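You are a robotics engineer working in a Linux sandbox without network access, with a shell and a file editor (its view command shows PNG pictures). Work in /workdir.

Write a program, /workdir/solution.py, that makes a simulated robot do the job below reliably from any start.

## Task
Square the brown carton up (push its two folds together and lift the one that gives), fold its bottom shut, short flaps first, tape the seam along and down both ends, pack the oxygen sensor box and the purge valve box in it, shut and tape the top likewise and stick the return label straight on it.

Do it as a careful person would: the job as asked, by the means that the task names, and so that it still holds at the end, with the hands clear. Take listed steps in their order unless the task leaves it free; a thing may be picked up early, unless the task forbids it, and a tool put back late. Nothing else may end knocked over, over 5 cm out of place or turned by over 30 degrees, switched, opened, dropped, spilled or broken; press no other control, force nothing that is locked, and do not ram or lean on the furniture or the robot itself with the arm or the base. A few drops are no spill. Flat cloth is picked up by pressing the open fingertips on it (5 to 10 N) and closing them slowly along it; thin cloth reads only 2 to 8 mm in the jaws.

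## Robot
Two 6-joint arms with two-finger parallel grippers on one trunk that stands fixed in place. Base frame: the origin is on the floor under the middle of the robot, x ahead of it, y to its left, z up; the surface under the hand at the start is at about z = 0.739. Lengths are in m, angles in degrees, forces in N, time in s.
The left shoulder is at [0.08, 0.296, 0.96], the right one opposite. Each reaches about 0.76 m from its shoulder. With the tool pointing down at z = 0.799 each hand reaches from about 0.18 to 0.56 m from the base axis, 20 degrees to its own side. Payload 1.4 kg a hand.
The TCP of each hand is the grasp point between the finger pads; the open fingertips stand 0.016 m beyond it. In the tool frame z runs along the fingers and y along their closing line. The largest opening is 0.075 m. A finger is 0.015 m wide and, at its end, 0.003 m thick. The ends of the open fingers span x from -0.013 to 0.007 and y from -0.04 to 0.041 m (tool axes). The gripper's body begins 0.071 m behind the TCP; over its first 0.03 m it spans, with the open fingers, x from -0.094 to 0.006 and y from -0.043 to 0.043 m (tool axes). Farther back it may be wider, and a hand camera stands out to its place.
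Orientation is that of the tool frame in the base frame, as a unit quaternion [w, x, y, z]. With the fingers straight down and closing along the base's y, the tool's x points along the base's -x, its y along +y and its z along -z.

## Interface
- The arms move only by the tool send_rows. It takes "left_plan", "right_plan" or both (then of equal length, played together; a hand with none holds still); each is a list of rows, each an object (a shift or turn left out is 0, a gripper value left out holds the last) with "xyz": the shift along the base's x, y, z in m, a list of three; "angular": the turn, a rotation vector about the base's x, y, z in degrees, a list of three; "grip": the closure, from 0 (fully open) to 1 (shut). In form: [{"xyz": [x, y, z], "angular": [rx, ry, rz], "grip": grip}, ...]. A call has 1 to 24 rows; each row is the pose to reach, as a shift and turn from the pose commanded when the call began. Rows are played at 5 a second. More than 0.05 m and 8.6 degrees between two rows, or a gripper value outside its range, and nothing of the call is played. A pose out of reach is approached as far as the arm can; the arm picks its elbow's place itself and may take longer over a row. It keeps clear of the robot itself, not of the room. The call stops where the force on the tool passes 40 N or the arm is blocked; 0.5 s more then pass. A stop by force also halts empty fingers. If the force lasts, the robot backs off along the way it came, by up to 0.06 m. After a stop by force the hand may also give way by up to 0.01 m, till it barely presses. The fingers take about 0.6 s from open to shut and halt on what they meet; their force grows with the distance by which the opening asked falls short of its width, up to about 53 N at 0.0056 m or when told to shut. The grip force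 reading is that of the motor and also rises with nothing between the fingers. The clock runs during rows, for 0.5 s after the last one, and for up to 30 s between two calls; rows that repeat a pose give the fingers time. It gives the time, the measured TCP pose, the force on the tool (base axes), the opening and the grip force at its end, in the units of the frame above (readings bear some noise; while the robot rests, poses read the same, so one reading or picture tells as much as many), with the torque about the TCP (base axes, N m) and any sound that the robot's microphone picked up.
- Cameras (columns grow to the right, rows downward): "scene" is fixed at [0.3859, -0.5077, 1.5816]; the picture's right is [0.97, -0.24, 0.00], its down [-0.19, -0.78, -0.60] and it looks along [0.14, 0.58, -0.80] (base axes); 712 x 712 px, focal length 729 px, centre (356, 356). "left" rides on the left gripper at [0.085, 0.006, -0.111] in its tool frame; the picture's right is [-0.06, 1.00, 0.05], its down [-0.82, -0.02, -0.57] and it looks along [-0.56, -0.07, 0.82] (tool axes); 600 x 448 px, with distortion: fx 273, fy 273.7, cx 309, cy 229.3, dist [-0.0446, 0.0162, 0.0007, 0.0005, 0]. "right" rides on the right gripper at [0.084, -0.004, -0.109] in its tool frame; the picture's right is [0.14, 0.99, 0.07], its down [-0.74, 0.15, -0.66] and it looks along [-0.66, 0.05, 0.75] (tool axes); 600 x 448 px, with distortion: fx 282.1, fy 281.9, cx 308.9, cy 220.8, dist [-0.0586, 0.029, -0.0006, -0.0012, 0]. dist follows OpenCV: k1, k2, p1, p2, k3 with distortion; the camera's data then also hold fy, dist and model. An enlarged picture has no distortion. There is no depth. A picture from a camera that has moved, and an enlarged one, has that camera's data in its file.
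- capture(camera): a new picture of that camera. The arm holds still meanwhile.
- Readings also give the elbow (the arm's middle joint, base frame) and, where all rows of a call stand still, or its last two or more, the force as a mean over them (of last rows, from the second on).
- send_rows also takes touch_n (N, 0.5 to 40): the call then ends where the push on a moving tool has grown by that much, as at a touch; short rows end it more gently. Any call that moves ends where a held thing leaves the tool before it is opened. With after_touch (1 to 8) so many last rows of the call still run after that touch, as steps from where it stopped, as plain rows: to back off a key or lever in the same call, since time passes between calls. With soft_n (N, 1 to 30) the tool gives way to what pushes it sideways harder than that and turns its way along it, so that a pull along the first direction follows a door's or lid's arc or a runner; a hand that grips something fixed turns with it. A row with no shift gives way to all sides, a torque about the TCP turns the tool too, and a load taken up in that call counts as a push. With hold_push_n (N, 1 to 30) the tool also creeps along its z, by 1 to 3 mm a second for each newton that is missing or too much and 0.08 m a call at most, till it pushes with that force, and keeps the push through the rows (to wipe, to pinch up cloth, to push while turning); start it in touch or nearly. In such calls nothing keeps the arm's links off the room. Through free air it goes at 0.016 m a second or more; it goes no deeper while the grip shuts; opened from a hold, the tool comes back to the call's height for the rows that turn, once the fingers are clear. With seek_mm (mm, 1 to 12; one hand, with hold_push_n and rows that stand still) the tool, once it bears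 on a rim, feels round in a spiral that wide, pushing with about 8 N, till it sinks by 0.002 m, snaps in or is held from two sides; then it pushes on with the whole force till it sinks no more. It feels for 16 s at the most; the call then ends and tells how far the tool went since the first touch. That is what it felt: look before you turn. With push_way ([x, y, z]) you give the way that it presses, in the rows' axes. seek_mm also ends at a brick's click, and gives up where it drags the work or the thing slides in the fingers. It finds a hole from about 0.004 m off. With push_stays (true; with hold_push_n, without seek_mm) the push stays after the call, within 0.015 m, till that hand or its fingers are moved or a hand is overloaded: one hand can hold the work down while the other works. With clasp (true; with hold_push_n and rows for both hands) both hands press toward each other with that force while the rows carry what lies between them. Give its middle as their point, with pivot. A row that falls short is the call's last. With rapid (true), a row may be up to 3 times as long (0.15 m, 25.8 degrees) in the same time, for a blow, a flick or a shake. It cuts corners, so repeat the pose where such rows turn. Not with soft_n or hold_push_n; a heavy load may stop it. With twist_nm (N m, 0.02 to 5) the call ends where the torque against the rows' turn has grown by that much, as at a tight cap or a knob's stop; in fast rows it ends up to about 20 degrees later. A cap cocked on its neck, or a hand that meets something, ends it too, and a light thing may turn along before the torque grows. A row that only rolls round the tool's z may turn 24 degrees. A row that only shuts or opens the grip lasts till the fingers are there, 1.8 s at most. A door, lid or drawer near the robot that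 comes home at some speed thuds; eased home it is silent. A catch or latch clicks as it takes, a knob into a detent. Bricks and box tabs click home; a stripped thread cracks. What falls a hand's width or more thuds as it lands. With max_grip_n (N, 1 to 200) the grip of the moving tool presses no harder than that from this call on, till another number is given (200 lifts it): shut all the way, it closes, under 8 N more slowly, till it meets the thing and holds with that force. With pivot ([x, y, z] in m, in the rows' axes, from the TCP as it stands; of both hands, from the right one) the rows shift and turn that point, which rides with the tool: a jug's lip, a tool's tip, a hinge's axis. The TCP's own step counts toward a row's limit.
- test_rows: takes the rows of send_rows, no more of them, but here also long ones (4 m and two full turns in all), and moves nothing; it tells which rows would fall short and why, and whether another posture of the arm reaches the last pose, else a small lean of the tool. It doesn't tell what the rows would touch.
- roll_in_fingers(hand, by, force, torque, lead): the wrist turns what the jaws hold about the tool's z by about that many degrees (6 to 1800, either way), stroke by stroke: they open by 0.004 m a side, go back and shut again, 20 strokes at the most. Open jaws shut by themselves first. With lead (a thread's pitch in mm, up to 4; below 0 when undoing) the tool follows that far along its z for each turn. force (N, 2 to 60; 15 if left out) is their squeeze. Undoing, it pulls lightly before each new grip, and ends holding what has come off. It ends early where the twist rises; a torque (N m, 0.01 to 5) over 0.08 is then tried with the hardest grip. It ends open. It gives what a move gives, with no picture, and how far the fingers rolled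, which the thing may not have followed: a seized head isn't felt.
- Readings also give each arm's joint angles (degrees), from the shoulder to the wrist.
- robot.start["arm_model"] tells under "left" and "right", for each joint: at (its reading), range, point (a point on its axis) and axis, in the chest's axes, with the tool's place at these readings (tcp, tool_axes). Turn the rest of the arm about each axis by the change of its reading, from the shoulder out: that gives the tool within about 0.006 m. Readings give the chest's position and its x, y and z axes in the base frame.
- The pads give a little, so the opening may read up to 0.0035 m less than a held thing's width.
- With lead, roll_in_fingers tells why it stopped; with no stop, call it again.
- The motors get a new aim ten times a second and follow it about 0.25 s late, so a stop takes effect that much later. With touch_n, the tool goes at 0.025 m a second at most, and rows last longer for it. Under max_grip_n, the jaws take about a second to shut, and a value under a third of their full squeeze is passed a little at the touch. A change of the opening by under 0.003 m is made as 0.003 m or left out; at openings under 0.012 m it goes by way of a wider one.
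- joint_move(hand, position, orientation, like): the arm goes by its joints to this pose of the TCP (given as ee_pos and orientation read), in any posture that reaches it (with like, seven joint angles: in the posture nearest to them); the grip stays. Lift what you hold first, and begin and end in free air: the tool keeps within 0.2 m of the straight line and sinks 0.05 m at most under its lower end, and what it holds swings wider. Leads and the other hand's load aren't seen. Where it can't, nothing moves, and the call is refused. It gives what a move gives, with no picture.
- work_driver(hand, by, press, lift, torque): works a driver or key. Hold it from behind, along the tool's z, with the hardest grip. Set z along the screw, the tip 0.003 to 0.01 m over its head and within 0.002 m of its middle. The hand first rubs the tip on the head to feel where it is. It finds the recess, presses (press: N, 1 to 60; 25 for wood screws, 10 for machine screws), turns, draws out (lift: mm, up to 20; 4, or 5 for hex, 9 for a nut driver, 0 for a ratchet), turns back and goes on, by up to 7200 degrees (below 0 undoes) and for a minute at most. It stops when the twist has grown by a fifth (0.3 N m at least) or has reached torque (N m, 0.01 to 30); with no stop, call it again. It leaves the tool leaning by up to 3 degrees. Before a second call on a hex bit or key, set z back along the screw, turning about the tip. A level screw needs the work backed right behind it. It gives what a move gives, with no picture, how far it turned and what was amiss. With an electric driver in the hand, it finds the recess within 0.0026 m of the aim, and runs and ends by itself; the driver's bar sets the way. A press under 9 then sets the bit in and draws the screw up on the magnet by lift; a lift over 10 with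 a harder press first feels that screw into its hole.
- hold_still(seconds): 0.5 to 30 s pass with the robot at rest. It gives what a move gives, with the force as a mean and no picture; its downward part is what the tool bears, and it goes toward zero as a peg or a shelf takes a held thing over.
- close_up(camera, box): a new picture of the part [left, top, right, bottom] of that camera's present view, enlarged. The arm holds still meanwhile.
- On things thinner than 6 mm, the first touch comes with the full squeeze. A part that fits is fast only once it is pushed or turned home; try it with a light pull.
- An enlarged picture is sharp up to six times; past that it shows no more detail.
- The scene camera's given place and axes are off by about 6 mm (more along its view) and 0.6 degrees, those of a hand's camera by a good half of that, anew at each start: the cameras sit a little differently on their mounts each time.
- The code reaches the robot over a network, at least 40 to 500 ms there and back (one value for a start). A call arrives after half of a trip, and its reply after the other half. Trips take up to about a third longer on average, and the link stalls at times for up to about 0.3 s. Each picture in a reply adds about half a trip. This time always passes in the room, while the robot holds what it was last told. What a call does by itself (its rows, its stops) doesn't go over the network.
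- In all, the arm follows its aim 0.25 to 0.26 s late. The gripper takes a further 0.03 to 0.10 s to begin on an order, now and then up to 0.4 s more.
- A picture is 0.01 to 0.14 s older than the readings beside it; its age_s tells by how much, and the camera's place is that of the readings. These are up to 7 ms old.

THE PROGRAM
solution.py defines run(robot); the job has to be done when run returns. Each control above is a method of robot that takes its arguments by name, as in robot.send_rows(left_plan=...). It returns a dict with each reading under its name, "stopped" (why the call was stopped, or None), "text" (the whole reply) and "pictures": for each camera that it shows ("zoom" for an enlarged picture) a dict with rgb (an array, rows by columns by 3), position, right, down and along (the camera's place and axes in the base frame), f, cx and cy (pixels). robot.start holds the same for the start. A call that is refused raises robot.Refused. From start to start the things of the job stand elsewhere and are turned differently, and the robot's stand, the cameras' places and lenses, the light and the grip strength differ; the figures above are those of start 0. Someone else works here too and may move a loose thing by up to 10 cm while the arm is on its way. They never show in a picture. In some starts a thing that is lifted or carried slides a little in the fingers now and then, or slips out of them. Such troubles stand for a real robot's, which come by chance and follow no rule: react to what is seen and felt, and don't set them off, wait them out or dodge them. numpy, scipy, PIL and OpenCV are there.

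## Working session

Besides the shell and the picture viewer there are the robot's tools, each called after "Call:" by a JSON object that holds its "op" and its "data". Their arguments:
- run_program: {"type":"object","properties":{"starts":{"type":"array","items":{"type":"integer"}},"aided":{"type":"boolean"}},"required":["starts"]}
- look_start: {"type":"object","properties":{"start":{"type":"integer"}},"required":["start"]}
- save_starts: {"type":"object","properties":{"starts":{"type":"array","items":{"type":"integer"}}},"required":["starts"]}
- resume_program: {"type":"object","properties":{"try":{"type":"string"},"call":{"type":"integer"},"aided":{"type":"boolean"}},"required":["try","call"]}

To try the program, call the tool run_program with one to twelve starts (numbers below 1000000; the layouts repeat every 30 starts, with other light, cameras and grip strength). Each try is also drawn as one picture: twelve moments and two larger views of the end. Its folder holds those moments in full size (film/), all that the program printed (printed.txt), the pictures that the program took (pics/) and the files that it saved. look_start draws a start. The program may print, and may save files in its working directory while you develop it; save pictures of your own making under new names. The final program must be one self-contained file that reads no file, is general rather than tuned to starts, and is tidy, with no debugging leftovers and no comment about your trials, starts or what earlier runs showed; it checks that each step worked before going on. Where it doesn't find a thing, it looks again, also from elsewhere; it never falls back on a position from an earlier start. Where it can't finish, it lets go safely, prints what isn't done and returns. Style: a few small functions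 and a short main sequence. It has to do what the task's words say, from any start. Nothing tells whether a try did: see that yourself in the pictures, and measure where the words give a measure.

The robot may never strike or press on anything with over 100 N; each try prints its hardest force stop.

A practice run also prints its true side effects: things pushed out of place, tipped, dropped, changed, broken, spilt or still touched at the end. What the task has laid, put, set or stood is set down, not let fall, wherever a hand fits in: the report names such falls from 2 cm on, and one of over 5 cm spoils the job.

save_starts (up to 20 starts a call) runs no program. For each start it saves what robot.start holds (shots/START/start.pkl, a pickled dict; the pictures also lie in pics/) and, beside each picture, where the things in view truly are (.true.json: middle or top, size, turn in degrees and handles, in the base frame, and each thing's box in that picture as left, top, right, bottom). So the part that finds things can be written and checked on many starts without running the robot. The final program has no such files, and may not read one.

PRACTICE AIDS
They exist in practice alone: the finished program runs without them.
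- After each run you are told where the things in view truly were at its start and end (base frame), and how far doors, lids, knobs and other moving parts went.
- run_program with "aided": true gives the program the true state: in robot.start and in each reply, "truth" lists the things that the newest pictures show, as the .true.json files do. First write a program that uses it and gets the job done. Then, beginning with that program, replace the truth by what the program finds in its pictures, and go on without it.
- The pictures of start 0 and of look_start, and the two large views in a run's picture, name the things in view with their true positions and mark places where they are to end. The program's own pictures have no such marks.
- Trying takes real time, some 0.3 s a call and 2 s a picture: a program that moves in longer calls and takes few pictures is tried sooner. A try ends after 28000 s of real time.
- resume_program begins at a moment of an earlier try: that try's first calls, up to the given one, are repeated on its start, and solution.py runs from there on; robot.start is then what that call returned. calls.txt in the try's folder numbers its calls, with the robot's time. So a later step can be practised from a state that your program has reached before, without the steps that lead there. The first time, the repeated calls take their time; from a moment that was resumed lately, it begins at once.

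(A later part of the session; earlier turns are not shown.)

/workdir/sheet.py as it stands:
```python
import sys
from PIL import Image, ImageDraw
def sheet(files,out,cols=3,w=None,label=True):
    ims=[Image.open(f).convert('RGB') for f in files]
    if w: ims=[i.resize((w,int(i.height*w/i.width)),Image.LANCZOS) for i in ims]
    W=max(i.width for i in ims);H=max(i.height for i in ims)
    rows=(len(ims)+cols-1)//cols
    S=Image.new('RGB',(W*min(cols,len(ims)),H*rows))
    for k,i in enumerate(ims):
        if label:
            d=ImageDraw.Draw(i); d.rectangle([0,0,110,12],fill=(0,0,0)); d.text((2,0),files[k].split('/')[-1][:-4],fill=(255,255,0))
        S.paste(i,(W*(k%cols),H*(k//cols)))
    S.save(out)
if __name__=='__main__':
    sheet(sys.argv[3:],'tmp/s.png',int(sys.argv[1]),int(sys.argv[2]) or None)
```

```bash
cd /workdir && grep "res \|!" runs/114*/trace.txt; python3 sheet.py 3 520 $(ls runs/114*/pics/*_left.png | tail -3) $(ls runs/114*/pics/*_right.png | tail -3)
```

```text
2[95] res 5 op 4.5 2 2 1 [-0.   0.1 -0.5] [-0.  0.  0.  0.] 17 -127 4 F 1 1 11 ; 281 -81 7 F 4 1 -3 ;
2[97] res 7 op 6.8 2 2 1 [ 0.   0.  -0.4] [-0.  0.  0.  0.] 17 -127 4 F 1 1 9 ; 281 -82 14 F 5 2 -3 ;
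2[101] res 9 op 8.8 2 2 1 [ 0.   0.  -0.4] [-0.  0.  0.  0.] 17 -126 4 F 1 2 9 ; 280 -81 20 F 5 1 -2 ;
2[103] res 12 op 11.6 2 2 1 [-0.   0.  -0.4] [-0.  1.  0.  0.] 17 -127 4 F 2 1 10 ; 279 -81 28 F 4 1 -3 ;
2[107] res 16 op 15.3 2 2 1 [-0.1 -0.  -0.3] [-0.  1.  0.  0.] 17 -127 3 F 1 1 10 ; 277 -82 39 F 4 1 -4 ;
2[109] res 22 op 17.2 -1 2 18 [6.6 0.  0.8] [-0.  1.  0.  0.] 17 -128 2 F 1 1 8 ; 275 -82 44 F 4 1 -5 ;
```

View /workdir/tmp/s.png

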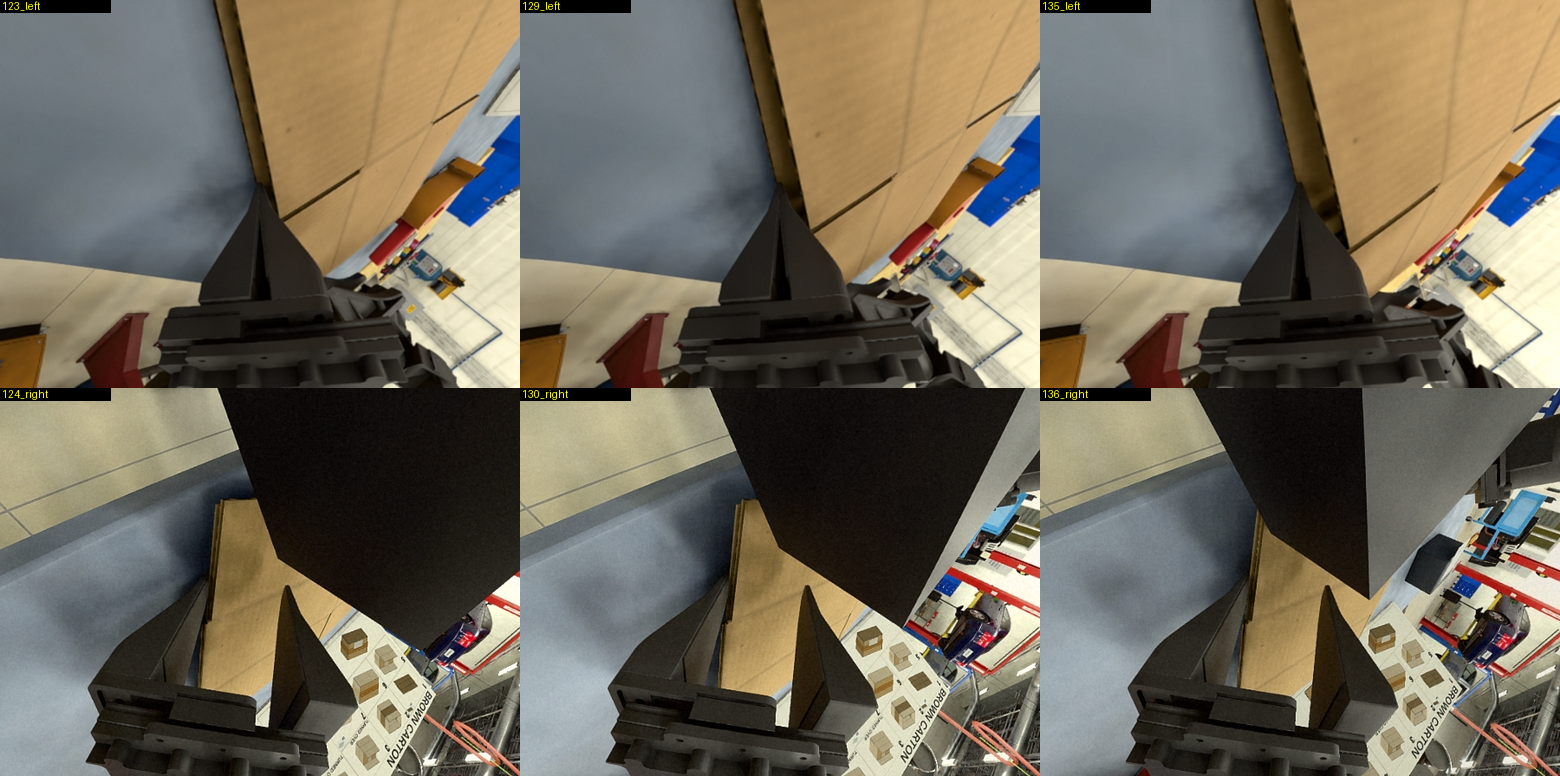

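```bash
cd /workdir && wc -l src/* && cat src/h0_open.py
```

```text
  140 src/a_geom.py
  234 src/b_arm.py
   66 src/c2_shapes.py
  127 src/c_camera.py
   87 src/e2_find.py
  115 src/e_fit.py
  105 src/f_plan.py
   89 src/g2_room.py
  220 src/g_bench.py
   99 src/h0_open.py
  108 src/h_turn.py
  143 src/i_flaps.py
  179 src/j_tape.py
   86 src/k_pack.py
   68 src/l_label.py
   69 src/m_main.py
 1935 total


# ---------------------------------------------------- squaring the carton up

LOWER_FINGER, FINGER_CORNER = FINGER_END - 0.025 * Y, FINGER_END + 0.007 * X


def slide_carton(bench, goal):
    """Presses a fingertip of either hand on the flat carton and slides it."""
    arms, paths, beside, down = bench.arms, {}, None, dict(left=-5 * Z, right=-5 * Z)
    frames = [blend(bench.carton.frame, goal, share) for share in np.linspace(0, 1, 4)]
    for hand in HANDS:
        points = [apply(frame, (-0.13 * SIDE[hand], -0.01, 0.003)) for frame in frames]
        paths[hand] = plan_stroke(hand, points, [(bench.blocks(), beside)] * 4, lambda T, k: 1 + T[:, 2, 2], 25)
        beside = bench.balls(hand, *paths[hand])
    for hand in HANDS:
        bench.go(hand, shifted(paths[hand][0], 0.03 * Z), 1)
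    arms.move(0.05, **{hand: paths[hand][0] for hand in HANDS})
    arms.press(**down)
    arms.move(0.06, 20, push=down, **paths)
    ends = {hand: path[-1] for hand, path in paths.items()}
    for _ in range(2):
        lags = {hand: (apply(T, FINGER_END) - arms[hand].tip()) * (1, 1, 0) for hand, T in ends.items()}
        arms.move(0.06, push=down, **{hand: shifted(arms[hand].goal, lag) for hand, lag in lags.items()})
    arms.move(0.06, **ends)
    arms.move(**{hand: shifted(T, 0.04 * Z) for hand, T in ends.items()})
    bench.carton = bench.carton.moved(goal)
    bench.see_carton()


def on_ledge(front, across, height, lean=30):
    """The shut left hand with the corner of its fingers there."""
    return front @ pose((0.022, across, height), rot(X, lean) @ rot(Y, -15) @ aim(-Z, -X)) @ pose(-FINGER_CORNER)


def at_fold(front, along, height, lean=45, turn=0):
    """The open right hand with the end of its lower finger there."""
    return front @ pose((along, -0.08, height), rot(Z, turn) @ rot(Y, lean) @ aim(-Z, -Y)) @ pose(-LOWER_FINGER)


def on_wall(front, angle):
    along, _, height = vec(0.117, 0, BOARD) + rot(Y, -angle) @ (0.158, 0, -BOARD)
    return at_fold(front, along, height, np.interp(angle, (45, 90), (45, 55)), np.interp(angle, (90, 135), (0, 25)))


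def opening_risk(front):
    return sum(risk("left", on_ledge(front, -0.135, 0.004, lean), [], margin=0.005) for lean in (16, 30)) \
        + sum(risk("right", T, []) for T in (at_fold(front, 0.305, 0.03), on_wall(front, 45)))


def hold_ledge(bench):
    """Presses the left fingertip on the strip by which the lower flap juts out; gives the table's height as it feels."""
    arms, front = bench.arms, bench.carton.front()
    bench.go("left", on_ledge(front, -0.158, 0.03, 16), 1)
    arms.move(0.05, left=on_ledge(front, -0.158, -0.004, 16))
    arms.press(left=-5 * Z)
    front[2, 3] = arms["left"].tip()[2]
    arms.move(left=[on_ledge(front, -0.155, height, 16) for height in (0.02, 0.02, 0.0085)])
    arms.move(0.03, left=on_ledge(front, -0.124, 0.0085, 16))
    arms.move(0.005, 15, push=dict(left=front[:3, :3] @ (0, 1, -8)), left=on_ledge(front, -0.124, 0.005, 16))
    arms.move(0.005, 15, push=dict(left=front[:3, :3] @ (0, 2, -12)), left=on_ledge(front, -0.124, 0.005))
    return front[2, 3]


def raise_walls(bench):
    """Holds the lower layer down by the ledge of its flap, pushes the right fold at the left one and lifts it, and
    holds it well past upright until the creases have set, so that the carton springs back to square."""
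    arms, front, first = bench.arms, bench.carton.front(), bench.carton.opening
    arms["left"].carry(end=FINGER_CORNER)
    arms["right"].carry(end=LOWER_FINGER)
    table = hold_ledge(bench)
    bench.go("right", at_fold(front, 0.305, 0.03), 1 / 3)
    arms.move(0.04, push=dict(right=-1.5 * Z), right=at_fold(front, 0.303, 0.002))
    arms.move(0.03, push=dict(right=-1.5 * Z - 3.5 * front[:3, 0]), right=at_fold(front, 0.285, 0.002))
    for angles in ((5,), (10, 20, 30, 45)):
        print("ledge", round(1000 * (arms["left"].tip()[2] - table), 1))
        if abs(arms["left"].tip()[2] - table - 0.004) > 0.0023:
            raise Failed("the finger is not on the flap")
        arms.move(0.04, push=dict(right=-3 * front[:3, 0] * (first < 10)),
                  right=[at_fold(front, 0.115 + SHORT * cosd(a), SHORT * sind(a) - 0.004) for a in angles])
    arms.move(0.12, right=[on_wall(front, angle) for angle in range(50, 141, 6)])
    arms.robot.hold_still(seconds=9)
    arms.move(0.12, right=[on_wall(front, angle) for angle in range(135, 40, -10)])
    for arm in arms.values():
        arm.carry()
    bench.carton = bench.carton.opened(90)
    arms.move(left=on_ledge(front, -0.126, 0.006))
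    arms.move(0.08, grips=dict(right=1), left=on_ledge(front, -0.145, 0.04), right=arms["right"].goal)


def square_up(bench):
    bench.see_carton()
    for slack in (0.012, 0.015, 0.02):
        if bench.carton.opening < 10 and not close_to(bench.carton.frame, bench.spots.flat, slack, 300 * slack):
            slide_carton(bench, bench.spots.flat)
    raise_walls(bench)
    bench.see_carton(*(bench.carton.opened(angle) for angle in (2, 25, 55)))
    if bench.carton.opening < 82:
        raise Failed("the carton did not stay open")
```

```bash
cd /workdir && cat src/b_arm.py && cat src/m_main.py && cat go.sh && cat xp.py
```

```text
# ---------------------------------------------------------------- kinematics

SIDE = {"left": 1.0, "right": -1.0}
OTHER = {"left": "right", "right": "left"}
SHOULDER_AHEAD, UPPER_ARM, FOREARM, WRIST_LINK = 0.02, 0.264, vec(0.245, 0, 0.06), 0.074
WRIST_TO_TCP = vec(0.044, 0, 0.1663)
FINGER_END = vec(0, 0, 0.016)
TOOL_AT_ZERO = np.column_stack([-Z, Y, X])
JOINT_AXES = (Z, Y, Y, Y, -Z, X)
JOINT_LOW, JOINT_HIGH = vec(-148, -88, 2, -88, -88, -118), vec(173, 118, 175, 88, 88, 118)
LINK_MASSES = ((1, 1.4, (0, 0, 0.13)), (2, 1.0, (0.12, 0, 0.05)), (3, 0.45, (0.06, 0, 0.03)),
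               (4, 0.4, (0.03, 0, 0)), (6, 0.65, (-0.03, 0, -0.09)))
JOINT_STIFFNESS = np.radians(vec(78, 78, 78, 10.5, 10.5, 10.5))


def arm_foot(hand):
    return vec(0.06, 0.3 * SIDE[hand], 0.96)


def link_frames(hand, q):
    """Frames at the six joints and at the TCP; q is counted alike on both arms."""
    frames = [pose(arm_foot(hand))]
    shifts = (0 * X, SHOULDER_AHEAD * X, UPPER_ARM * Z, FOREARM, WRIST_LINK * X, 0 * X)
    for shift, axis, angle in zip(shifts, JOINT_AXES, np.moveaxis(q - vec(0, 0, 90, 0, 0, 0), -1, 0)):
        frames.append(frames[-1] @ pose(shift, rot(axis, angle)))
    return frames[1:] + [frames[-1] @ pose(TOOL_AT_ZERO @ WRIST_TO_TCP, TOOL_AT_ZERO)]


def tool_pose(hand, q):
    return link_frames(hand, q)[-1]


def solve_joints(hand, T):
    """Joint angles for a tool pose, and the degrees left to the nearest limit (below 0: out of reach)."""
    wrist = apply(T, -WRIST_TO_TCP) - arm_foot(hand)
    yaw = heading(wrist)
    R = rot(Z, -yaw) @ T[..., :3, :3] @ TOOL_AT_ZERO.T
    pitch = wrap(angle_of(-R[..., 2, 0], R[..., 0, 0]) - 60) + 60
    swing = -np.degrees(np.arcsin(np.clip(R[..., 1, 0], -1, 1)))
    roll = angle_of(-R[..., 1, 2], R[..., 1, 1])
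    out = length(wrist[..., :2]) - SHOULDER_AHEAD - WRIST_LINK * cosd(pitch)
    up = wrist[..., 2] + WRIST_LINK * sind(pitch)
    span, fore = np.hypot(out, up), length(FOREARM)
    bend = np.degrees(np.arccos(np.clip((span ** 2 - UPPER_ARM ** 2 - fore ** 2) / (2 * UPPER_ARM * fore), -1, 1)))
    lean = angle_of(out, up) - angle_of(fore * sind(bend), UPPER_ARM + fore * cosd(bend))
    elbow = bend + angle_of(FOREARM[2], FOREARM[0])
    q = vec(yaw, lean, elbow, pitch + 90 - lean - elbow, swing, roll)
    return q, np.minimum(np.minimum(q - JOINT_LOW, JOINT_HIGH - q).min(-1), (UPPER_ARM + fore - 0.002 - span) * 500)


def within_reach(hand, T):
    """The pose itself, or the nearest one that keeps the joints off their limits."""
    q, spare = solve_joints(hand, T)
    if spare >= 1:
        return T
    low, high = np.maximum(JOINT_LOW + 1.5, vec(-180, -180, 29, -180, -180, -180)), JOINT_HIGH - 1.5

    def miss(joints):
        return difference(tool_pose(hand, joints), T) * vec(1000, 1000, 1000, 0.5, 0.5, 0.5)

    return tool_pose(hand, least_squares(miss, np.clip(q, low + 1, high - 1), bounds=(low, high), xtol=1e-4).x)


def joint_torques(frames, point, force, link=5):
    """What a force at a point of a link does to the joints before it."""
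    axes = np.array([F[:3, :3] @ axis for F, axis in zip(frames, JOINT_AXES)])
    levers = point - np.array([F[:3, 3] for F in frames[:6]])
    return np.sum(np.cross(levers, force) * axes, axis=1) * (np.arange(6) <= link)


def weight_torques(frames):
    return sum(joint_torques(frames, apply(frames[link], at), -9.81 * mass * Z, link) for link, mass, at in LINK_MASSES)


def joint_give(load, way):
    """Degrees by which the links lie off their motors: they sag under load and have some play."""
    return (vec(0.04, 0.045, 0.01, 0.2, 0.25, 0.6) * load + vec(0, 0, 0, 0.08, 0.15, 0.03) * np.tanh(load / 0.05)
            - vec(0.18, 0.04, 0, 0, 0.04, 0.03) * way)


def joint_lag(load, way):
    """Degrees by which friction keeps the motors behind their aim."""
    return way * (vec(0.25, 0.23, 0.48, 0.18, 0.44, 0.4) + vec(0, 0.055, 0, 0.22, 0, 0) * abs(load)) \
        - vec(0, 0.018, 0.008, 0, 0, 0) * load


def read_joints(reply, hand):
    a, s = reply[hand + "_joint angles"], -SIDE[hand]
    return vec(s * a[0], a[1], a[3], a[4], s * (a[5] - 90), s * a[6])


def read_pose(reply, hand):
    w, x, y, z = reply[hand + "_orientation"]
    return pose(reply[hand + "_ee_pos"], Rotation.from_quat([x, y, z, w]).as_matrix())


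def camera_pose(picture):
    axes = np.column_stack([picture[axis] for axis in ("right", "down", "along")])
    return pose(picture["position"], Rotation.from_matrix(axes).as_matrix())


# -------------------------------------------------------------------- motion

def too_long(step):
    return length(step[:3]) > 0.0495 or length(step[3:]) > 8.55


class Arm:
    """What is known of one arm: its errors, where it is meant to be and what it was told."""

    def __init__(self, hand, reply):
        self.hand, self.zero, self.eye, self.stand = hand, np.zeros(6), np.eye(4), np.eye(4)
        self.way, self.trim, self.push = np.zeros(6), np.zeros(6), np.zeros(3)
        self.told = self.goal = read_pose(reply, hand)
        self.mount, self.cast, self.unsure = np.eye(4), np.zeros(3, np.float32), False
        self.carry()
        self.note(reply)

    def carry(self, weight=0.0, middle=FINGER_END, end=FINGER_END, balls=()):
        """Tells what the hand holds, in the tool's frame: its weight, its working end and its shape."""
        self.weight, self.middle, self.end, self.held = weight, middle, end, balls

    def burden(self, frames):
        return joint_torques(frames, apply(frames[6], self.middle), -self.weight * Z) \
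            + joint_torques(frames, apply(frames[6], self.end), -self.push)

    def note(self, reply):
        self.read = read_pose(reply, self.hand)
        self.force, self.width = np.array(reply[self.hand + "_wrist_force"]), reply[self.hand + "_grip_width"]

    def joints(self):
        """The links' true angles, but for the errors of their zeros."""
        q = solve_joints(self.hand, self.read)[0]
        frames = link_frames(self.hand, q)
        return q + joint_give(weight_torques(frames) + self.burden(frames), self.way)

    def at(self):
        return self.stand @ tool_pose(self.hand, self.joints() + self.zero)

    def tip(self):
        return apply(self.at(), self.end)

    def lag(self):
        return apply(self.goal, self.end) - self.tip()

    def order_for(self, T, push):
        """The pose to ask for, so that the hand truly gets to T and pushes with that force there."""
        q, before = (solve_joints(self.hand, inv(self.stand) @ place)[0] for place in (T, self.goal))
        frames = link_frames(self.hand, q)
        self.way = np.clip(self.way + (q - before) / 0.12, -1, 1)
        self.goal, self.push = T, push
        burden = self.burden(frames)
        load = weight_torques(frames) + burden
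        motors = q - self.zero - joint_give(load, self.way) + joint_lag(load, self.way) - burden / JOINT_STIFFNESS + self.trim
        return within_reach(self.hand, tool_pose(self.hand, motors))


class Arms(dict):
    """Moves the hands through true poses in the base frame."""

    def __init__(self, robot):
        super().__init__({hand: Arm(hand, robot.start) for hand in HANDS})
        self.robot = robot

    def play(self, waiting, grips, options):
        """Sends rows of ordered poses, in as many calls as it takes."""
        hands = list(waiting[0])
        while waiting:
            origin = {hand: self[hand].told for hand in hands}
            plans, last = {hand: [] for hand in hands}, {hand: np.zeros(6) for hand in hands}
            while waiting and all(len(plans[hand]) < 24 and length(last[hand][3:]) < 160 for hand in hands):
                row = {hand: difference(T, origin[hand]) for hand, T in waiting[0].items()}
                if any(too_long(row[hand] - last[hand]) for hand in hands):
                    waiting.insert(0, {hand: blend(self[hand].told, T, 0.5) for hand, T in waiting[0].items()})
                    continue
                for hand, T in waiting.pop(0).items():
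                    self[hand].told, last[hand] = T, row[hand]
                    closure = {"grip": float(grips[hand])} if grips and hand in grips else {}
                    plans[hand].append({"xyz": row[hand][:3].tolist(), "angular": row[hand][3:].tolist(), **closure})
            self.reply = self.robot.send_rows(**{hand + "_plan": rows for hand, rows in plans.items()}, **options)
            before = {hand: arm.read for hand, arm in self.items()}
            for arm in self.values():
                arm.note(self.reply)
            stopped = self.reply["stopped"] or ("out of reach" if "out of reach" in self.reply["text"] else None)
            if stopped:
                for hand in HANDS if self.reply["stopped"] else hands:
                    arm = self[hand]
                    arm.told, arm.push = arm.read if hand in hands else before[hand], np.zeros(3)
                    arm.goal, arm.unsure = arm.at(), True
                raise (Slipped if "left the tool" in stopped else Stopped)(stopped.split(";")[0])

    def move(self, speed=0.15, spin=38.0, grips=None, push=None, left=None, right=None, **options):
        """Moves one hand or both through poses, in straight lines and in step with each other."""
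        goals = {hand: [goal] if isinstance(goal, np.ndarray) else list(goal)
                 for hand, goal in zip(HANDS, (left, right)) if goal is not None}
        paths = {hand: [self[hand].goal] for hand in goals}
        for k in range(max(len(goal) for goal in goals.values())):
            legs = {hand: (paths[hand][-1], goal[min(k, len(goal) - 1)]) for hand, goal in goals.items()}
            gaps = [difference(B, A) for A, B in legs.values()]
            seconds = max(max(length(gap[:3]) / speed, length(gap[3:]) / spin) for gap in gaps)
            steps = max(1, int(np.ceil(5 * seconds - 1e-6)))
            for hand, (A, B) in legs.items():
                paths[hand] += [blend(A, B, (i + 1) / steps) for i in range(steps)]
        orders = {}
        for hand, path in paths.items():
            forces = np.linspace(self[hand].push, (push or {}).get(hand, np.zeros(3)), len(path))
            orders[hand] = [self[hand].order_for(T, force) for T, force in zip(path[1:], forces[1:])]
        self.play([dict(zip(orders, row)) for row in zip(*orders.values())], grips, options)

    def settle(self, hand):
        """In free air: takes out the offset that a stop may have left between the orders and the arm."""
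        arm = self[hand]
        miss = difference(arm.at(), arm.goal)
        if arm.unsure:
            arm.unsure = False
            arm.told = pose(arm.told[:3, 3] + miss[:3], from_turn(miss[3:]) @ arm.told[:3, :3])
            self.move(**{hand: [arm.goal] * 2})

    def swing(self, grips=None, **goals):
        """Goes to poses through free air, turning all joints evenly."""
        ends = {hand: [solve_joints(hand, T)[0] for T in (self[hand].goal, goal)] for hand, goal in goals.items()}
        steps = max(2, int(max(np.abs(b - a).max() for a, b in ends.values()) / 20) + 1)
        self.move(0.22, 40, grips, **{
            hand: [tool_pose(hand, a + (b - a) * i / steps) for i in range(1, steps)] + [goals[hand]]
            for hand, (a, b) in ends.items()})

    def press(self, **forces):
        self.move(push=forces, **{hand: [self[hand].goal] * 3 for hand in forces})

    def grip(self, hand, closure, **options):
        self.play([{hand: self[hand].told}], {hand: closure}, options)
        return self[hand].width


# ------------------------------------------------------------------- the job

STEPS = (("setting the boxes aside", clear_boxes),
         ("laying the tape gun ready", park_gun),
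         ("squaring the carton up", square_up),
         ("standing it on its end", lambda bench: stand_on_end(bench, bench.spots.bottom_up)),
         ("folding the bottom's short flaps", fold_short_flaps),
         ("shutting and taping the bottom", shut_and_tape),
         ("turning the carton over", turn_over),
         ("packing the purge valve box", lambda bench: pack(bench, "green")),
         ("packing the oxygen sensor box", lambda bench: pack(bench, "blue")),
         ("folding the top's short flaps", fold_short_flaps),
         ("shutting and taping the top", shut_and_tape),
         ("sticking the label on", stick_label),
         ("putting the tape gun back", return_gun))


def let_go(bench):
    """Frees both hands: what they still hold goes back to where it was, and what they have lost is looked for."""
    arms, lost = bench.arms, {}
    for hand, arm in arms.items():
        with suppress(Stopped):
            arms.move(**{hand: arm.at()})
        if hand in bench.loads and arms.grip(hand, 1) < 0.01:
            name, grasp = lost[hand] = bench.loads[hand]
            under = (arm.goal @ inv(grasp) - bench.things[name][0])[:3, 3] * (1, 1, 0)
            bench.release(hand, shifted(bench.things[name][0], under), 0.03)
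        elif hand not in bench.loads:
            arm.carry()
            arms.grip(hand, 0.6)
        with suppress(Stopped):
            arms.move(**{hand: shifted(arm.goal @ pose(-0.04 * Z), 0.02 * Z)})
    for hand, (name, grasp) in list(bench.loads.items()):
        place, half = bench.things[name]
        bench.go(hand, shifted(place @ grasp, 0.05 * Z))
        arms.move(0.06, **{hand: place @ grasp})
        bench.release(hand, place, 0.07)
        arms.move(**{hand: shifted(place @ grasp, 0.07 * Z)})
    bench.withdraw(*HANDS)
    for hand, (name, _) in lost.items():
        bench.find(name, hand, [], 0.35)


def attempt(bench, step):
    """Does a step; where that goes wrong, frees the hands, looks at the carton and begins it again."""
    for tries in range(5):
        try:
            if tries:
                let_go(bench)
                bench.see_carton(*bench.carton.tumbled())
            return step(bench)
        except Failed as trouble:
            print("Trouble:", trouble)
    let_go(bench)
    raise Failed("a step went wrong five times")


def run(robot):
    steps = list(STEPS)
    try:
        bench = survey(Arms(robot))
        while steps:
            attempt(bench, steps[0][1])
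            print("Done:", steps.pop(0)[0])
        bench.withdraw(*HANDS)
    except (Failed, robot.Refused) as trouble:
        print(f"Stopped: {trouble}. Not done:", ", ".join(name for name, _ in steps))
#!/bin/bash
# go.sh UNTIL [run step]
F=None; [ -n "$2" ] && F="('$2',$3)" && python3 -c "import pickle;print('call',pickle.load(open('/workdir/runs/$2/step_$3.pkl','rb'))[0])"
printf "import sys; sys.path.insert(0,'/workdir')\nFROM=$F; UNTIL=$1\nexec(open('/workdir/full.py').read())\n$4\n_go=run\ndef run(robot): _go(robot)\n" > /workdir/solution.py
# experiments from any call: exec after RUN, CALL, STEP are set; define act(B,A,R)
import sys; sys.path.insert(0,'/workdir')
FROM=None; UNTIL=0
exec(open('/workdir/full.py').read())
def run(robot):
    n,d,arms=pickle.load(open(f'/workdir/runs/{RUN}/step_{STEP}.pkl','rb')); R,A=harness.begin(robot,globals(),RUN,CALL)
    B=DEV['B']=revive(d,A); DEV['R']=R; DEV['step']=STEP; shutil.copytree('/workdir/src','src',dirs_exist_ok=True)
    B.carton=canon(Carton(*harness.true_carton(R,globals(),None)),B.carton); R.hook=each_call
    try: act(B,A,R)
    except Exception: tr('!',traceback.format_exc()[-400:])
```

```bash
cd /workdir && cat src/c2_shapes.py src/h_turn.py src/f_plan.py && cat solution.py && cat op.sh
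```

```text
# -------------------------------------------------------------------- shapes

BOARD, LONG, SHORT, DEEP, FLAP, SLOT = 0.0035, 0.24, 0.17, 0.101, 0.0865, 0.007
FRONT, RIGHT, BACK, LEFT = range(4)
BOXES = {"green": vec(0.0435, 0.0255, 0.0215), "blue": vec(0.061, 0.0215, 0.0185)}
GUN, FEEDER, LABEL = vec(0.154, 0.063, 0.029), vec(0.059, 0.06, 0.0375), vec(0.057, 0.038, 0.0002)
GUN_RED = [(pose((-0.0865, -0.0175, 0)), vec(0.064, 0.0095, 0.0147))] \
    + [(pose((0.037, 0.01, 0.026), rot(Z, angle)), vec(0.0375, 0.01, 0.0005)) for angle in range(0, 180, 30)]
LABEL_WHITE = [(pose(-0.0105 * X), vec(0.0485, 0.038, 0.0002))]


def tube_middle(opening):
    """The carton's frame, from the outside of its front wall: x along that wall, y away from the working end, z inwards."""
    return pose(BOARD * Z + SHORT / 2 * vec(cosd(opening), 0, sind(opening)))


def wall_frames(opening):
    """The middle of each wall in the carton's frame: x along the wall, y along the tube, z inwards."""
    rise = SHORT * vec(cosd(opening), 0, sind(opening))
    a, b = (-LONG * X - rise) / 2, (LONG * X - rise) / 2
    creases = (a, b, b + rise, a + rise, a)
    return [pose((creases[k] + creases[k + 1]) / 2, rot(-Y, angle)) @ pose(-BOARD / 2 * Z)
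            for k, angle in enumerate((0, opening, 180, 180 + opening))]


def flap_frame(walls, end, side, angle):
    """On a flap's crease: x along it, y as on its wall while it is unfolded, z inwards."""
    return walls[side] @ pose(end * (DEEP / 2 - BOARD * (side % 2)) * Y, rot(X, end * angle))


def carton_blocks(frame, opening, flaps=np.zeros(8)):
    walls, blocks = wall_frames(opening), []
    for side, span in enumerate((LONG, SHORT, LONG, SHORT)):
        blocks.append((frame @ walls[side], vec(span, DEEP, BOARD) / 2))
        for end, angle in ((-1, flaps[side]), (1, flaps[4 + side])):
            blocks.append((frame @ flap_frame(walls, end, side, angle) @ pose(end * FLAP / 2 * Y),
                           vec(span - SLOT, FLAP, BOARD) / 2))
    return blocks


def corners(low, high):
    return np.array([(x, y, z) for x in (low[0], high[0]) for y in (low[1], high[1]) for z in (low[2], high[2])])


def dots(blocks):
    """Points that fill the blocks."""
    grids = [vec(*np.meshgrid(*(np.linspace(-h, h, int(h / 0.02) + 1 + (h > 0.005)) for h in half))) for _, half in blocks]
    return np.concatenate([apply(T, grid.reshape(-1, 3)) for (T, _), grid in zip(blocks, grids)])


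def arm_hulls(hand, q, width):
    """The arm as convex pieces, each given by its corners."""
    frames = link_frames(hand, q)
    sections = ((0.016, -0.007, 0.003), (-0.024, -0.04, 0.011), (-0.056, -0.09, 0.027))
    hand_pieces = [[(x, side * (width / 2 + y), z) for z, back, thick in sections[k:k + 2]
                    for x in (back, 0.007) for y in (0, thick)] for side in (-1, 1) for k in (0, 1)]
    hand_pieces += [corners((-0.094, -0.047, -0.09), (0.007, 0.047, -0.055)),
                    corners((-0.076, -0.032, -0.2), (-0.012, 0.032, -0.09)),
                    corners((-0.02, -0.008, -0.13), (0.08, 0.008, -0.114)),
                    corners((0.072, -0.018, -0.135), (0.104, 0.018, -0.103))]
    return [apply(frames[6], piece) for piece in hand_pieces] + [
        apply(frames[3], corners((-0.035, -0.04, -0.035), (0.108, 0.04, 0.1))),
        apply(frames[2], corners((-0.04, -0.04, 0.0), (0.25, 0.04, 0.095))),
        apply(frames[1], corners((-0.04, -0.045, -0.04), (0.04, 0.045, 0.3)))]


# -------------------------------------------------------- turning the carton

SCOOP = 18.0


def slickness(T, push):
    """0 where the shut fingers press that way with the rubber edge of one pad."""
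    along, across, straight = (push @ T[:, :3, :3]).T
    return (along / 0.55) ** 4 + np.maximum(0, 1 - abs(across) / 0.3) ** 2 + (1 - straight)


def lead_carton(bench, pin, *legs):
    """Takes the carton between two fingertips, on a line through `pin`, and leads it through lists of frames."""
    arms, frames = bench.arms, np.array(sum(legs, [bench.carton.frame]))
    scenes = [(bench.blocks(bench.carton.moved(frame)),) for frame in frames]
    inward = {hand: SIDE[hand] * frames[:, :3, 0] for hand in HANDS}
    paths = {hand: plan_stroke(hand, apply(frames, pin - SIDE[hand] * (LONG / 2 + BOARD + 0.002) * X), scenes,
                               lambda T, k: slickness(T, inward[hand][k]), 25) for hand in HANDS}

    def tips_at(k, gap=0.0):
        return {hand: shifted(paths[hand][k], -gap * inward[hand][k]) for hand in HANDS}

    for hand, T in tips_at(0, 0.02).items():
        bench.go(hand, T, 1)
    arms.move(0.05, **tips_at(0))
    done = 0
    for count in (1, *map(len, legs)):
        done += count
        arms.move(0.08, push={hand: 8 * inward[hand][done - 1] for hand in HANDS},
                  **{hand: paths[hand][done - count:done] for hand in HANDS})
        if (arms["right"].tip() - arms["left"].tip()) @ inward["left"][done - 1] < LONG - 0.008:
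            break
    arms.move(**tips_at(done - 1))
    arms.move(0.08, **tips_at(done - 1, 0.03))
    bench.carton = bench.carton.moved(frames[done - 1]).at_height(bench.level)
    bench.see_carton(*bench.carton.tumbled())


def shift_carton(bench, goal):
    lead_carton(bench, np.zeros(3), [blend(bench.carton.frame, goal, share) for share in (0.25, 0.5, 0.75, 1)])


def roll_carton(bench):
    """Lifts the carton beside its middle, so that it swings by a quarter turn, and sets it down."""
    middle = bench.carton.balance()
    *rising, end = (bench.carton.tipped(angle, middle).frame for angle in (-27, -54, -90))
    lead_carton(bench, middle + 0.058 * end[2, :3], rising + [shifted(end, 0.06 * Z)], [end])


def plan_pinch(bench, goal):
    """Poses that scoop up the edge of the lying carton's upper flap and tip the carton over its far edge."""
    carton, edge = bench.carton, vec(0, -DEEP / 2 - FLAP, (SHORT + BOARD) / 2)
    end, heel = carton.moved(goal), -edge - FLAP * sind(carton.flaps[4]) * Y
    _, ahead, below = carton.balance() - edge - 0.028 * Y
    raised, leant = carton.tipped(-angle_of(ahead, -below), edge), end.tipped(32, heel)
    stages = [carton.tipped(-SCOOP, edge), raised] \
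        + [carton.moved(blend(raised.frame, leant.frame, share)).at_height(bench.level + 0.03) for share in (0, 0.5, 1)] \
        + [leant, end.tipped(16, heel), end]

    def poses(x):
        grasp = fingertip(edge + vec(x[..., 2], 0.028, 0), rot(Z, x[..., 0]) @ aim(Y, X) @ rot(Z, 180 * (x[..., 1] > 0)))
        path = [stage.frame @ grasp for stage in stages]
        return [shifted(path[0], apply(carton.frame, edge) - apply(stages[0].frame, edge))] + path + [path[-1] @ pose(-0.05 / cosd(x[..., :1]) * Z)]

    def cost(x):
        return sum(risk("left", T, blocks, None, 0.03, (), 24) for T, blocks in zip(poses(x), scenes)) + (x[:, 0] / 150) ** 2 + (x[:, 2] / 0.06) ** 2

    scenes = [bench.blocks(stage) for stage in [carton] + stages + [end]]
    x = search(cost, (-65, -1, -0.03), (65, 1, 0.03), 80, 5)
    return poses(x)


def stand_on_end(bench, goal):
    """Stands the lying carton up, with the end that faces the robot on top."""
    arms, carton = bench.arms, bench.carton
    if carton.stands():
        return
    path = plan_pinch(bench, goal)
    slope = carton.frame[:3, :3] @ rot(X, -SCOOP)
    ready = shifted(path[0], 0.014 * slope[:, 2])
    bench.withdraw("right")
    bench.go("left", shifted(ready, -0.05 * slope[:, 1]), 0.35)
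    arms.move(0.08, left=[ready, shifted(ready, 0.025 * Z)])
    arms.move(0.08, grips=dict(left=1), left=shifted(path[0], 0.06 * Z))
    arms.move(0.1, 30, left=path[1:6])
    arms.move(0.08, 25, left=path[6:-1] + [shifted(path[-2], 0.022 * Z)] * 6 + [path[-2]])
    arms.grip("left", 0.6)
    arms.move(left=path[-1])
    bench.carton = carton.moved(goal)
    bench.see_carton(carton)
    if not bench.carton.stands():
        raise Failed("the carton does not stand on its end")


def turn_over(bench):
    """Lays the carton on its side and then stands it on its bottom."""
    if bench.carton.is_shut():
        bench.carton = bench.carton.reversed()
    for _ in range(5):
        if bench.carton.stands() or close_to(bench.carton.frame, bench.spots.lying, 0.025, 10):
            return stand_on_end(bench, bench.spots.packing)
        if bench.carton.frame[2, 2] > 0.9:
            shift_carton(bench, bench.spots.lying)
        else:
            roll_carton(bench)
    raise Failed("the carton could not be turned over")


# ------------------------------------------------------------------ planning

FINGER_BALLS = ((0, 0.011, 0.003), (0.001, -0.001, 0.005), (-0.013, -0.001, 0.005), (0, -0.015, 0.006), (-0.013, -0.015, 0.006),
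                (-0.026, -0.015, 0.006), (-0.002, -0.03, 0.009), (-0.021, -0.03, 0.009), (-0.04, -0.03, 0.009),
                (-0.006, -0.05, 0.014), (-0.035, -0.05, 0.014), (-0.064, -0.05, 0.014))
LINK_BALLS = {6: [(x, y, -0.074, 0.02) for x in (-0.012, -0.044, -0.076) for y in (-0.029, 0, 0.029)]
              + [(-0.044, 0, z, 0.033) for z in (-0.11, -0.14, -0.172)]
              + [(x, 0, -0.122, 0.01) for x in (0, 0.02, 0.04, 0.06)] + [(0.088, 0, -0.119, 0.022)],
              3: [(0.074, 0, 0.07, 0.038), (0.03, 0, 0.05, 0.035), (0, 0, 0, 0.045)],
              2: [(x, 0, 0.06, 0.04) for x in (0.06, 0.11, 0.16, 0.2)] + [(0, 0, 0, 0.1)],
              1: [(0, 0, z, 0.05) for z in (0.12, 0.2)]}
TRUNK = [(pose((0, 0, 0.88)), vec(0.15, 0.42, 0.04)), (pose((0, 0, 0.45)), vec(0.08, 0.08, 0.45))]
ARM_GAP, HAND_BALLS = 0.01, 2 * len(FINGER_BALLS) + len(LINK_BALLS[6])


def arm_balls(hand, q, width, held=()):
    """The arm as balls: their middles and radii. The fingers' come first, from their ends on."""
    frames = link_frames(hand, q)
    fingers = [(x, side * (width / 2 + 0.8 * r), z, r) for x, z, r in FINGER_BALLS for side in (-1, 1)]
    groups = [(6, fingers)] + list(LINK_BALLS.items()) + [(6, held)] * (len(held) > 0)
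    middles = [spread_out(frames[link], np.array(balls)[:, :3]) for link, balls in groups]
    return np.concatenate(middles, axis=-2), np.concatenate([np.array(balls)[:, 3] for _, balls in groups])


def gaps(middles, radii, blocks, balls=None):
    """How far each ball is from the nearest of the blocks and of the other balls."""
    points = middles.reshape(-1, 3).T.astype(np.float32)
    nearest = np.ones(points.shape[1], np.float32)
    for T, half in blocks:
        back = inv(T).astype(np.float32)
        out = abs(back[:3, :3] @ points + back[:3, 3:]) - half.astype(np.float32)[:, None]
        nearest = np.minimum(nearest, np.sqrt(np.sum(np.maximum(out, 0) ** 2, 0)) + np.minimum(out.max(0), 0))
    if balls is not None:
        others, sizes = (a[balls[1] > 0.008].astype(np.float32) for a in balls)
        squares = np.sum(others ** 2, 1)[:, None] - 2 * others @ points + np.sum(points ** 2, 0)
        nearest = np.minimum(nearest, np.min(np.sqrt(abs(squares)) - sizes[:, None], 0) - ARM_GAP)
    return nearest.reshape(middles.shape[:-1]) - radii


def risk(hand, T, blocks, balls=None, width=0.0, held=(), touching=6, margin=0.0):
    """0 for poses that are well within reach and clear; 1 where a joint is at its limit or the arm touches."""
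    q, spare = solve_joints(hand, T)
    middles, radii = arm_balls(hand, q, width, held)
    to_shoulder = length(middles - arm_foot(hand) - 0.03 * Z) - radii - 0.08 + (np.arange(len(radii)) >= HAND_BALLS)
    room = np.minimum(gaps(middles, radii, blocks + TRUNK, balls) - margin, to_shoulder)
    lack = np.maximum(0, 1 - room / np.clip(radii, 0.005, 0.022))[..., touching:]
    return np.maximum(0, 1.3 - spare / 10) ** 2 + lack.max(-1) ** 2 + 0.02 * (np.sum(lack ** 2, -1) + (q[..., 5] / 100) ** 2)


def leaning(lean_x, lean_y, roll):
    """Tool axes: fingers down and camera toward the robot, rolled, then the fingers' ends swung along x and y."""
    return from_turn(vec(lean_y, -lean_x, 0)) @ rot(Z, roll) @ aim(-Z, -X)


def fingertip(point, R):
    return pose(point - R @ FINGER_END, R)


def smoothest(options, costs, turn):
    """One of the orientations for each step, so that their costs and the turns between them add up to the least."""
    total, routes = costs[0], np.arange(len(costs[0]))[:, None]
    for before, now, cost in zip(options, options[1:], costs[1:]):
        sums = total + (3 - now.reshape(-1, 9) @ before.reshape(-1, 9).T) / np.radians(turn) ** 2
        total, routes = cost + sums.min(1), np.c_[routes[sums.argmin(1)], np.arange(len(cost))]
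    return [option[k] for option, k in zip(options, routes[total.argmin()])]


def plan_stroke(hand, points, scenes, wish, turn=60):
    """Poses that lead the shut fingertips along points, clear of the blocks and balls that `scenes` has for each."""
    dice = np.random.default_rng(0)
    options = [leaning(*dice.uniform((-40, -90, -170), (100, 90, 170), (1500, 3)).T)] * len(points)
    for scatter in (16, 10, 6, 3, 0):
        stops = [fingertip(point, option) for point, option in zip(points, options)]
        costs = [risk(hand, T, *scene) + wish(T, k) for k, (T, scene) in enumerate(zip(stops, scenes))]
        best = smoothest(options, costs, turn)
        nudges = from_turn(np.r_[np.zeros((1, 3)), dice.normal(size=(200, 3)) * scatter])
        options = [nudges @ R for R in best]
    return [fingertip(point, R) for point, R in zip(points, best)]


def plan_way(hand, start, goal, blocks, balls, width, held=()):
    """Poses that lead through free air from one pose to another."""
    a, b = solve_joints(hand, start)[0], solve_joints(hand, goal)[0]
    even = np.linspace(0, 1, int(np.clip(abs(b - a).max() / 4, 10, 26)))[1:-1, None]
    shares = even - 0.08 * np.sin(2 * np.pi * even)

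    def way(x):
        bow = (x * abs(x) * vec(40, 45, 45, 45, 45, 45, 15, 18, 18, 20, 20, 20))[..., None, :]
        return tool_pose(hand, a + shares * (b - a) + np.sin(np.pi * even) * bow[..., :6] + np.sin(2 * np.pi * even) * bow[..., 6:])

    def risks(T):
        return risk(hand, T, blocks, balls, width, held, 0, 0.015 * np.sin(np.pi * even))

    def cost(x):
        T = way(x)
        ends = np.broadcast_to([start[:3, 3], goal[:3, 3]], (len(x), 2, 3))
        strides = length(np.diff(np.concatenate([ends[:, :1], T[..., :3, 3], ends[:, 1:]], 1), axis=1))
        return length(risks(T)) + 0.12 * np.sum(x ** 4, 1) + 4 * np.sum(strides ** 2, 1)

    T = way(np.zeros(12))
    if risks(T).max() > 0.25:
        T = way(search(cost, -np.ones(12), np.ones(12), 100, 8))
    return list(T) + [goal]
RUN,CALL,STEP='113_start3',91,2
exec(open('/workdir/xp.py').read())
def act(B,A,R):
    front=A['right'].goal@inv(at_fold(np.eye(4),0.115+SHORT*cosd(5),SHORT*sind(5)-0.004))
    for a in (5,7,9,12,16,22):
        A.move(0.04,push=dict(right=-3*front[:3,0]),right=at_fold(front,0.115+SHORT*cosd(a),SHORT*sind(a)-0.004))
        R.capture(camera='scene'); t=Carton(*harness.true_carton(R,globals(),None)); F=t.front()
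        if a in (5,9,16): R.capture(camera='left'); R.capture(camera='right')
        d=difference(inv(front)@F,np.eye(4))
        tr('res',a,'op %.1f'%t.opening,ints(1000*d[:3]),d[3:].round(1),t.flaps[:4].round(),*[ints(1000*apply(inv(F),A[h].tip()))+' F '+ints(front[:3,:3].T@A[h].force)+' ;' for h in HANDS])
grep "raise_walls\|! ledge" runs/$1*/trace.txt | head -${2:-16} | awk -F'|' '{split($1,a," "); split($2,b,";"); print a[1],substr(a[3],1,14),(a[3]=="ledge"?a[4]:""),a[5],a[6],a[7],a[8],a[9],a[10],a[12],"|",b[1],"|",b[2]}'
```

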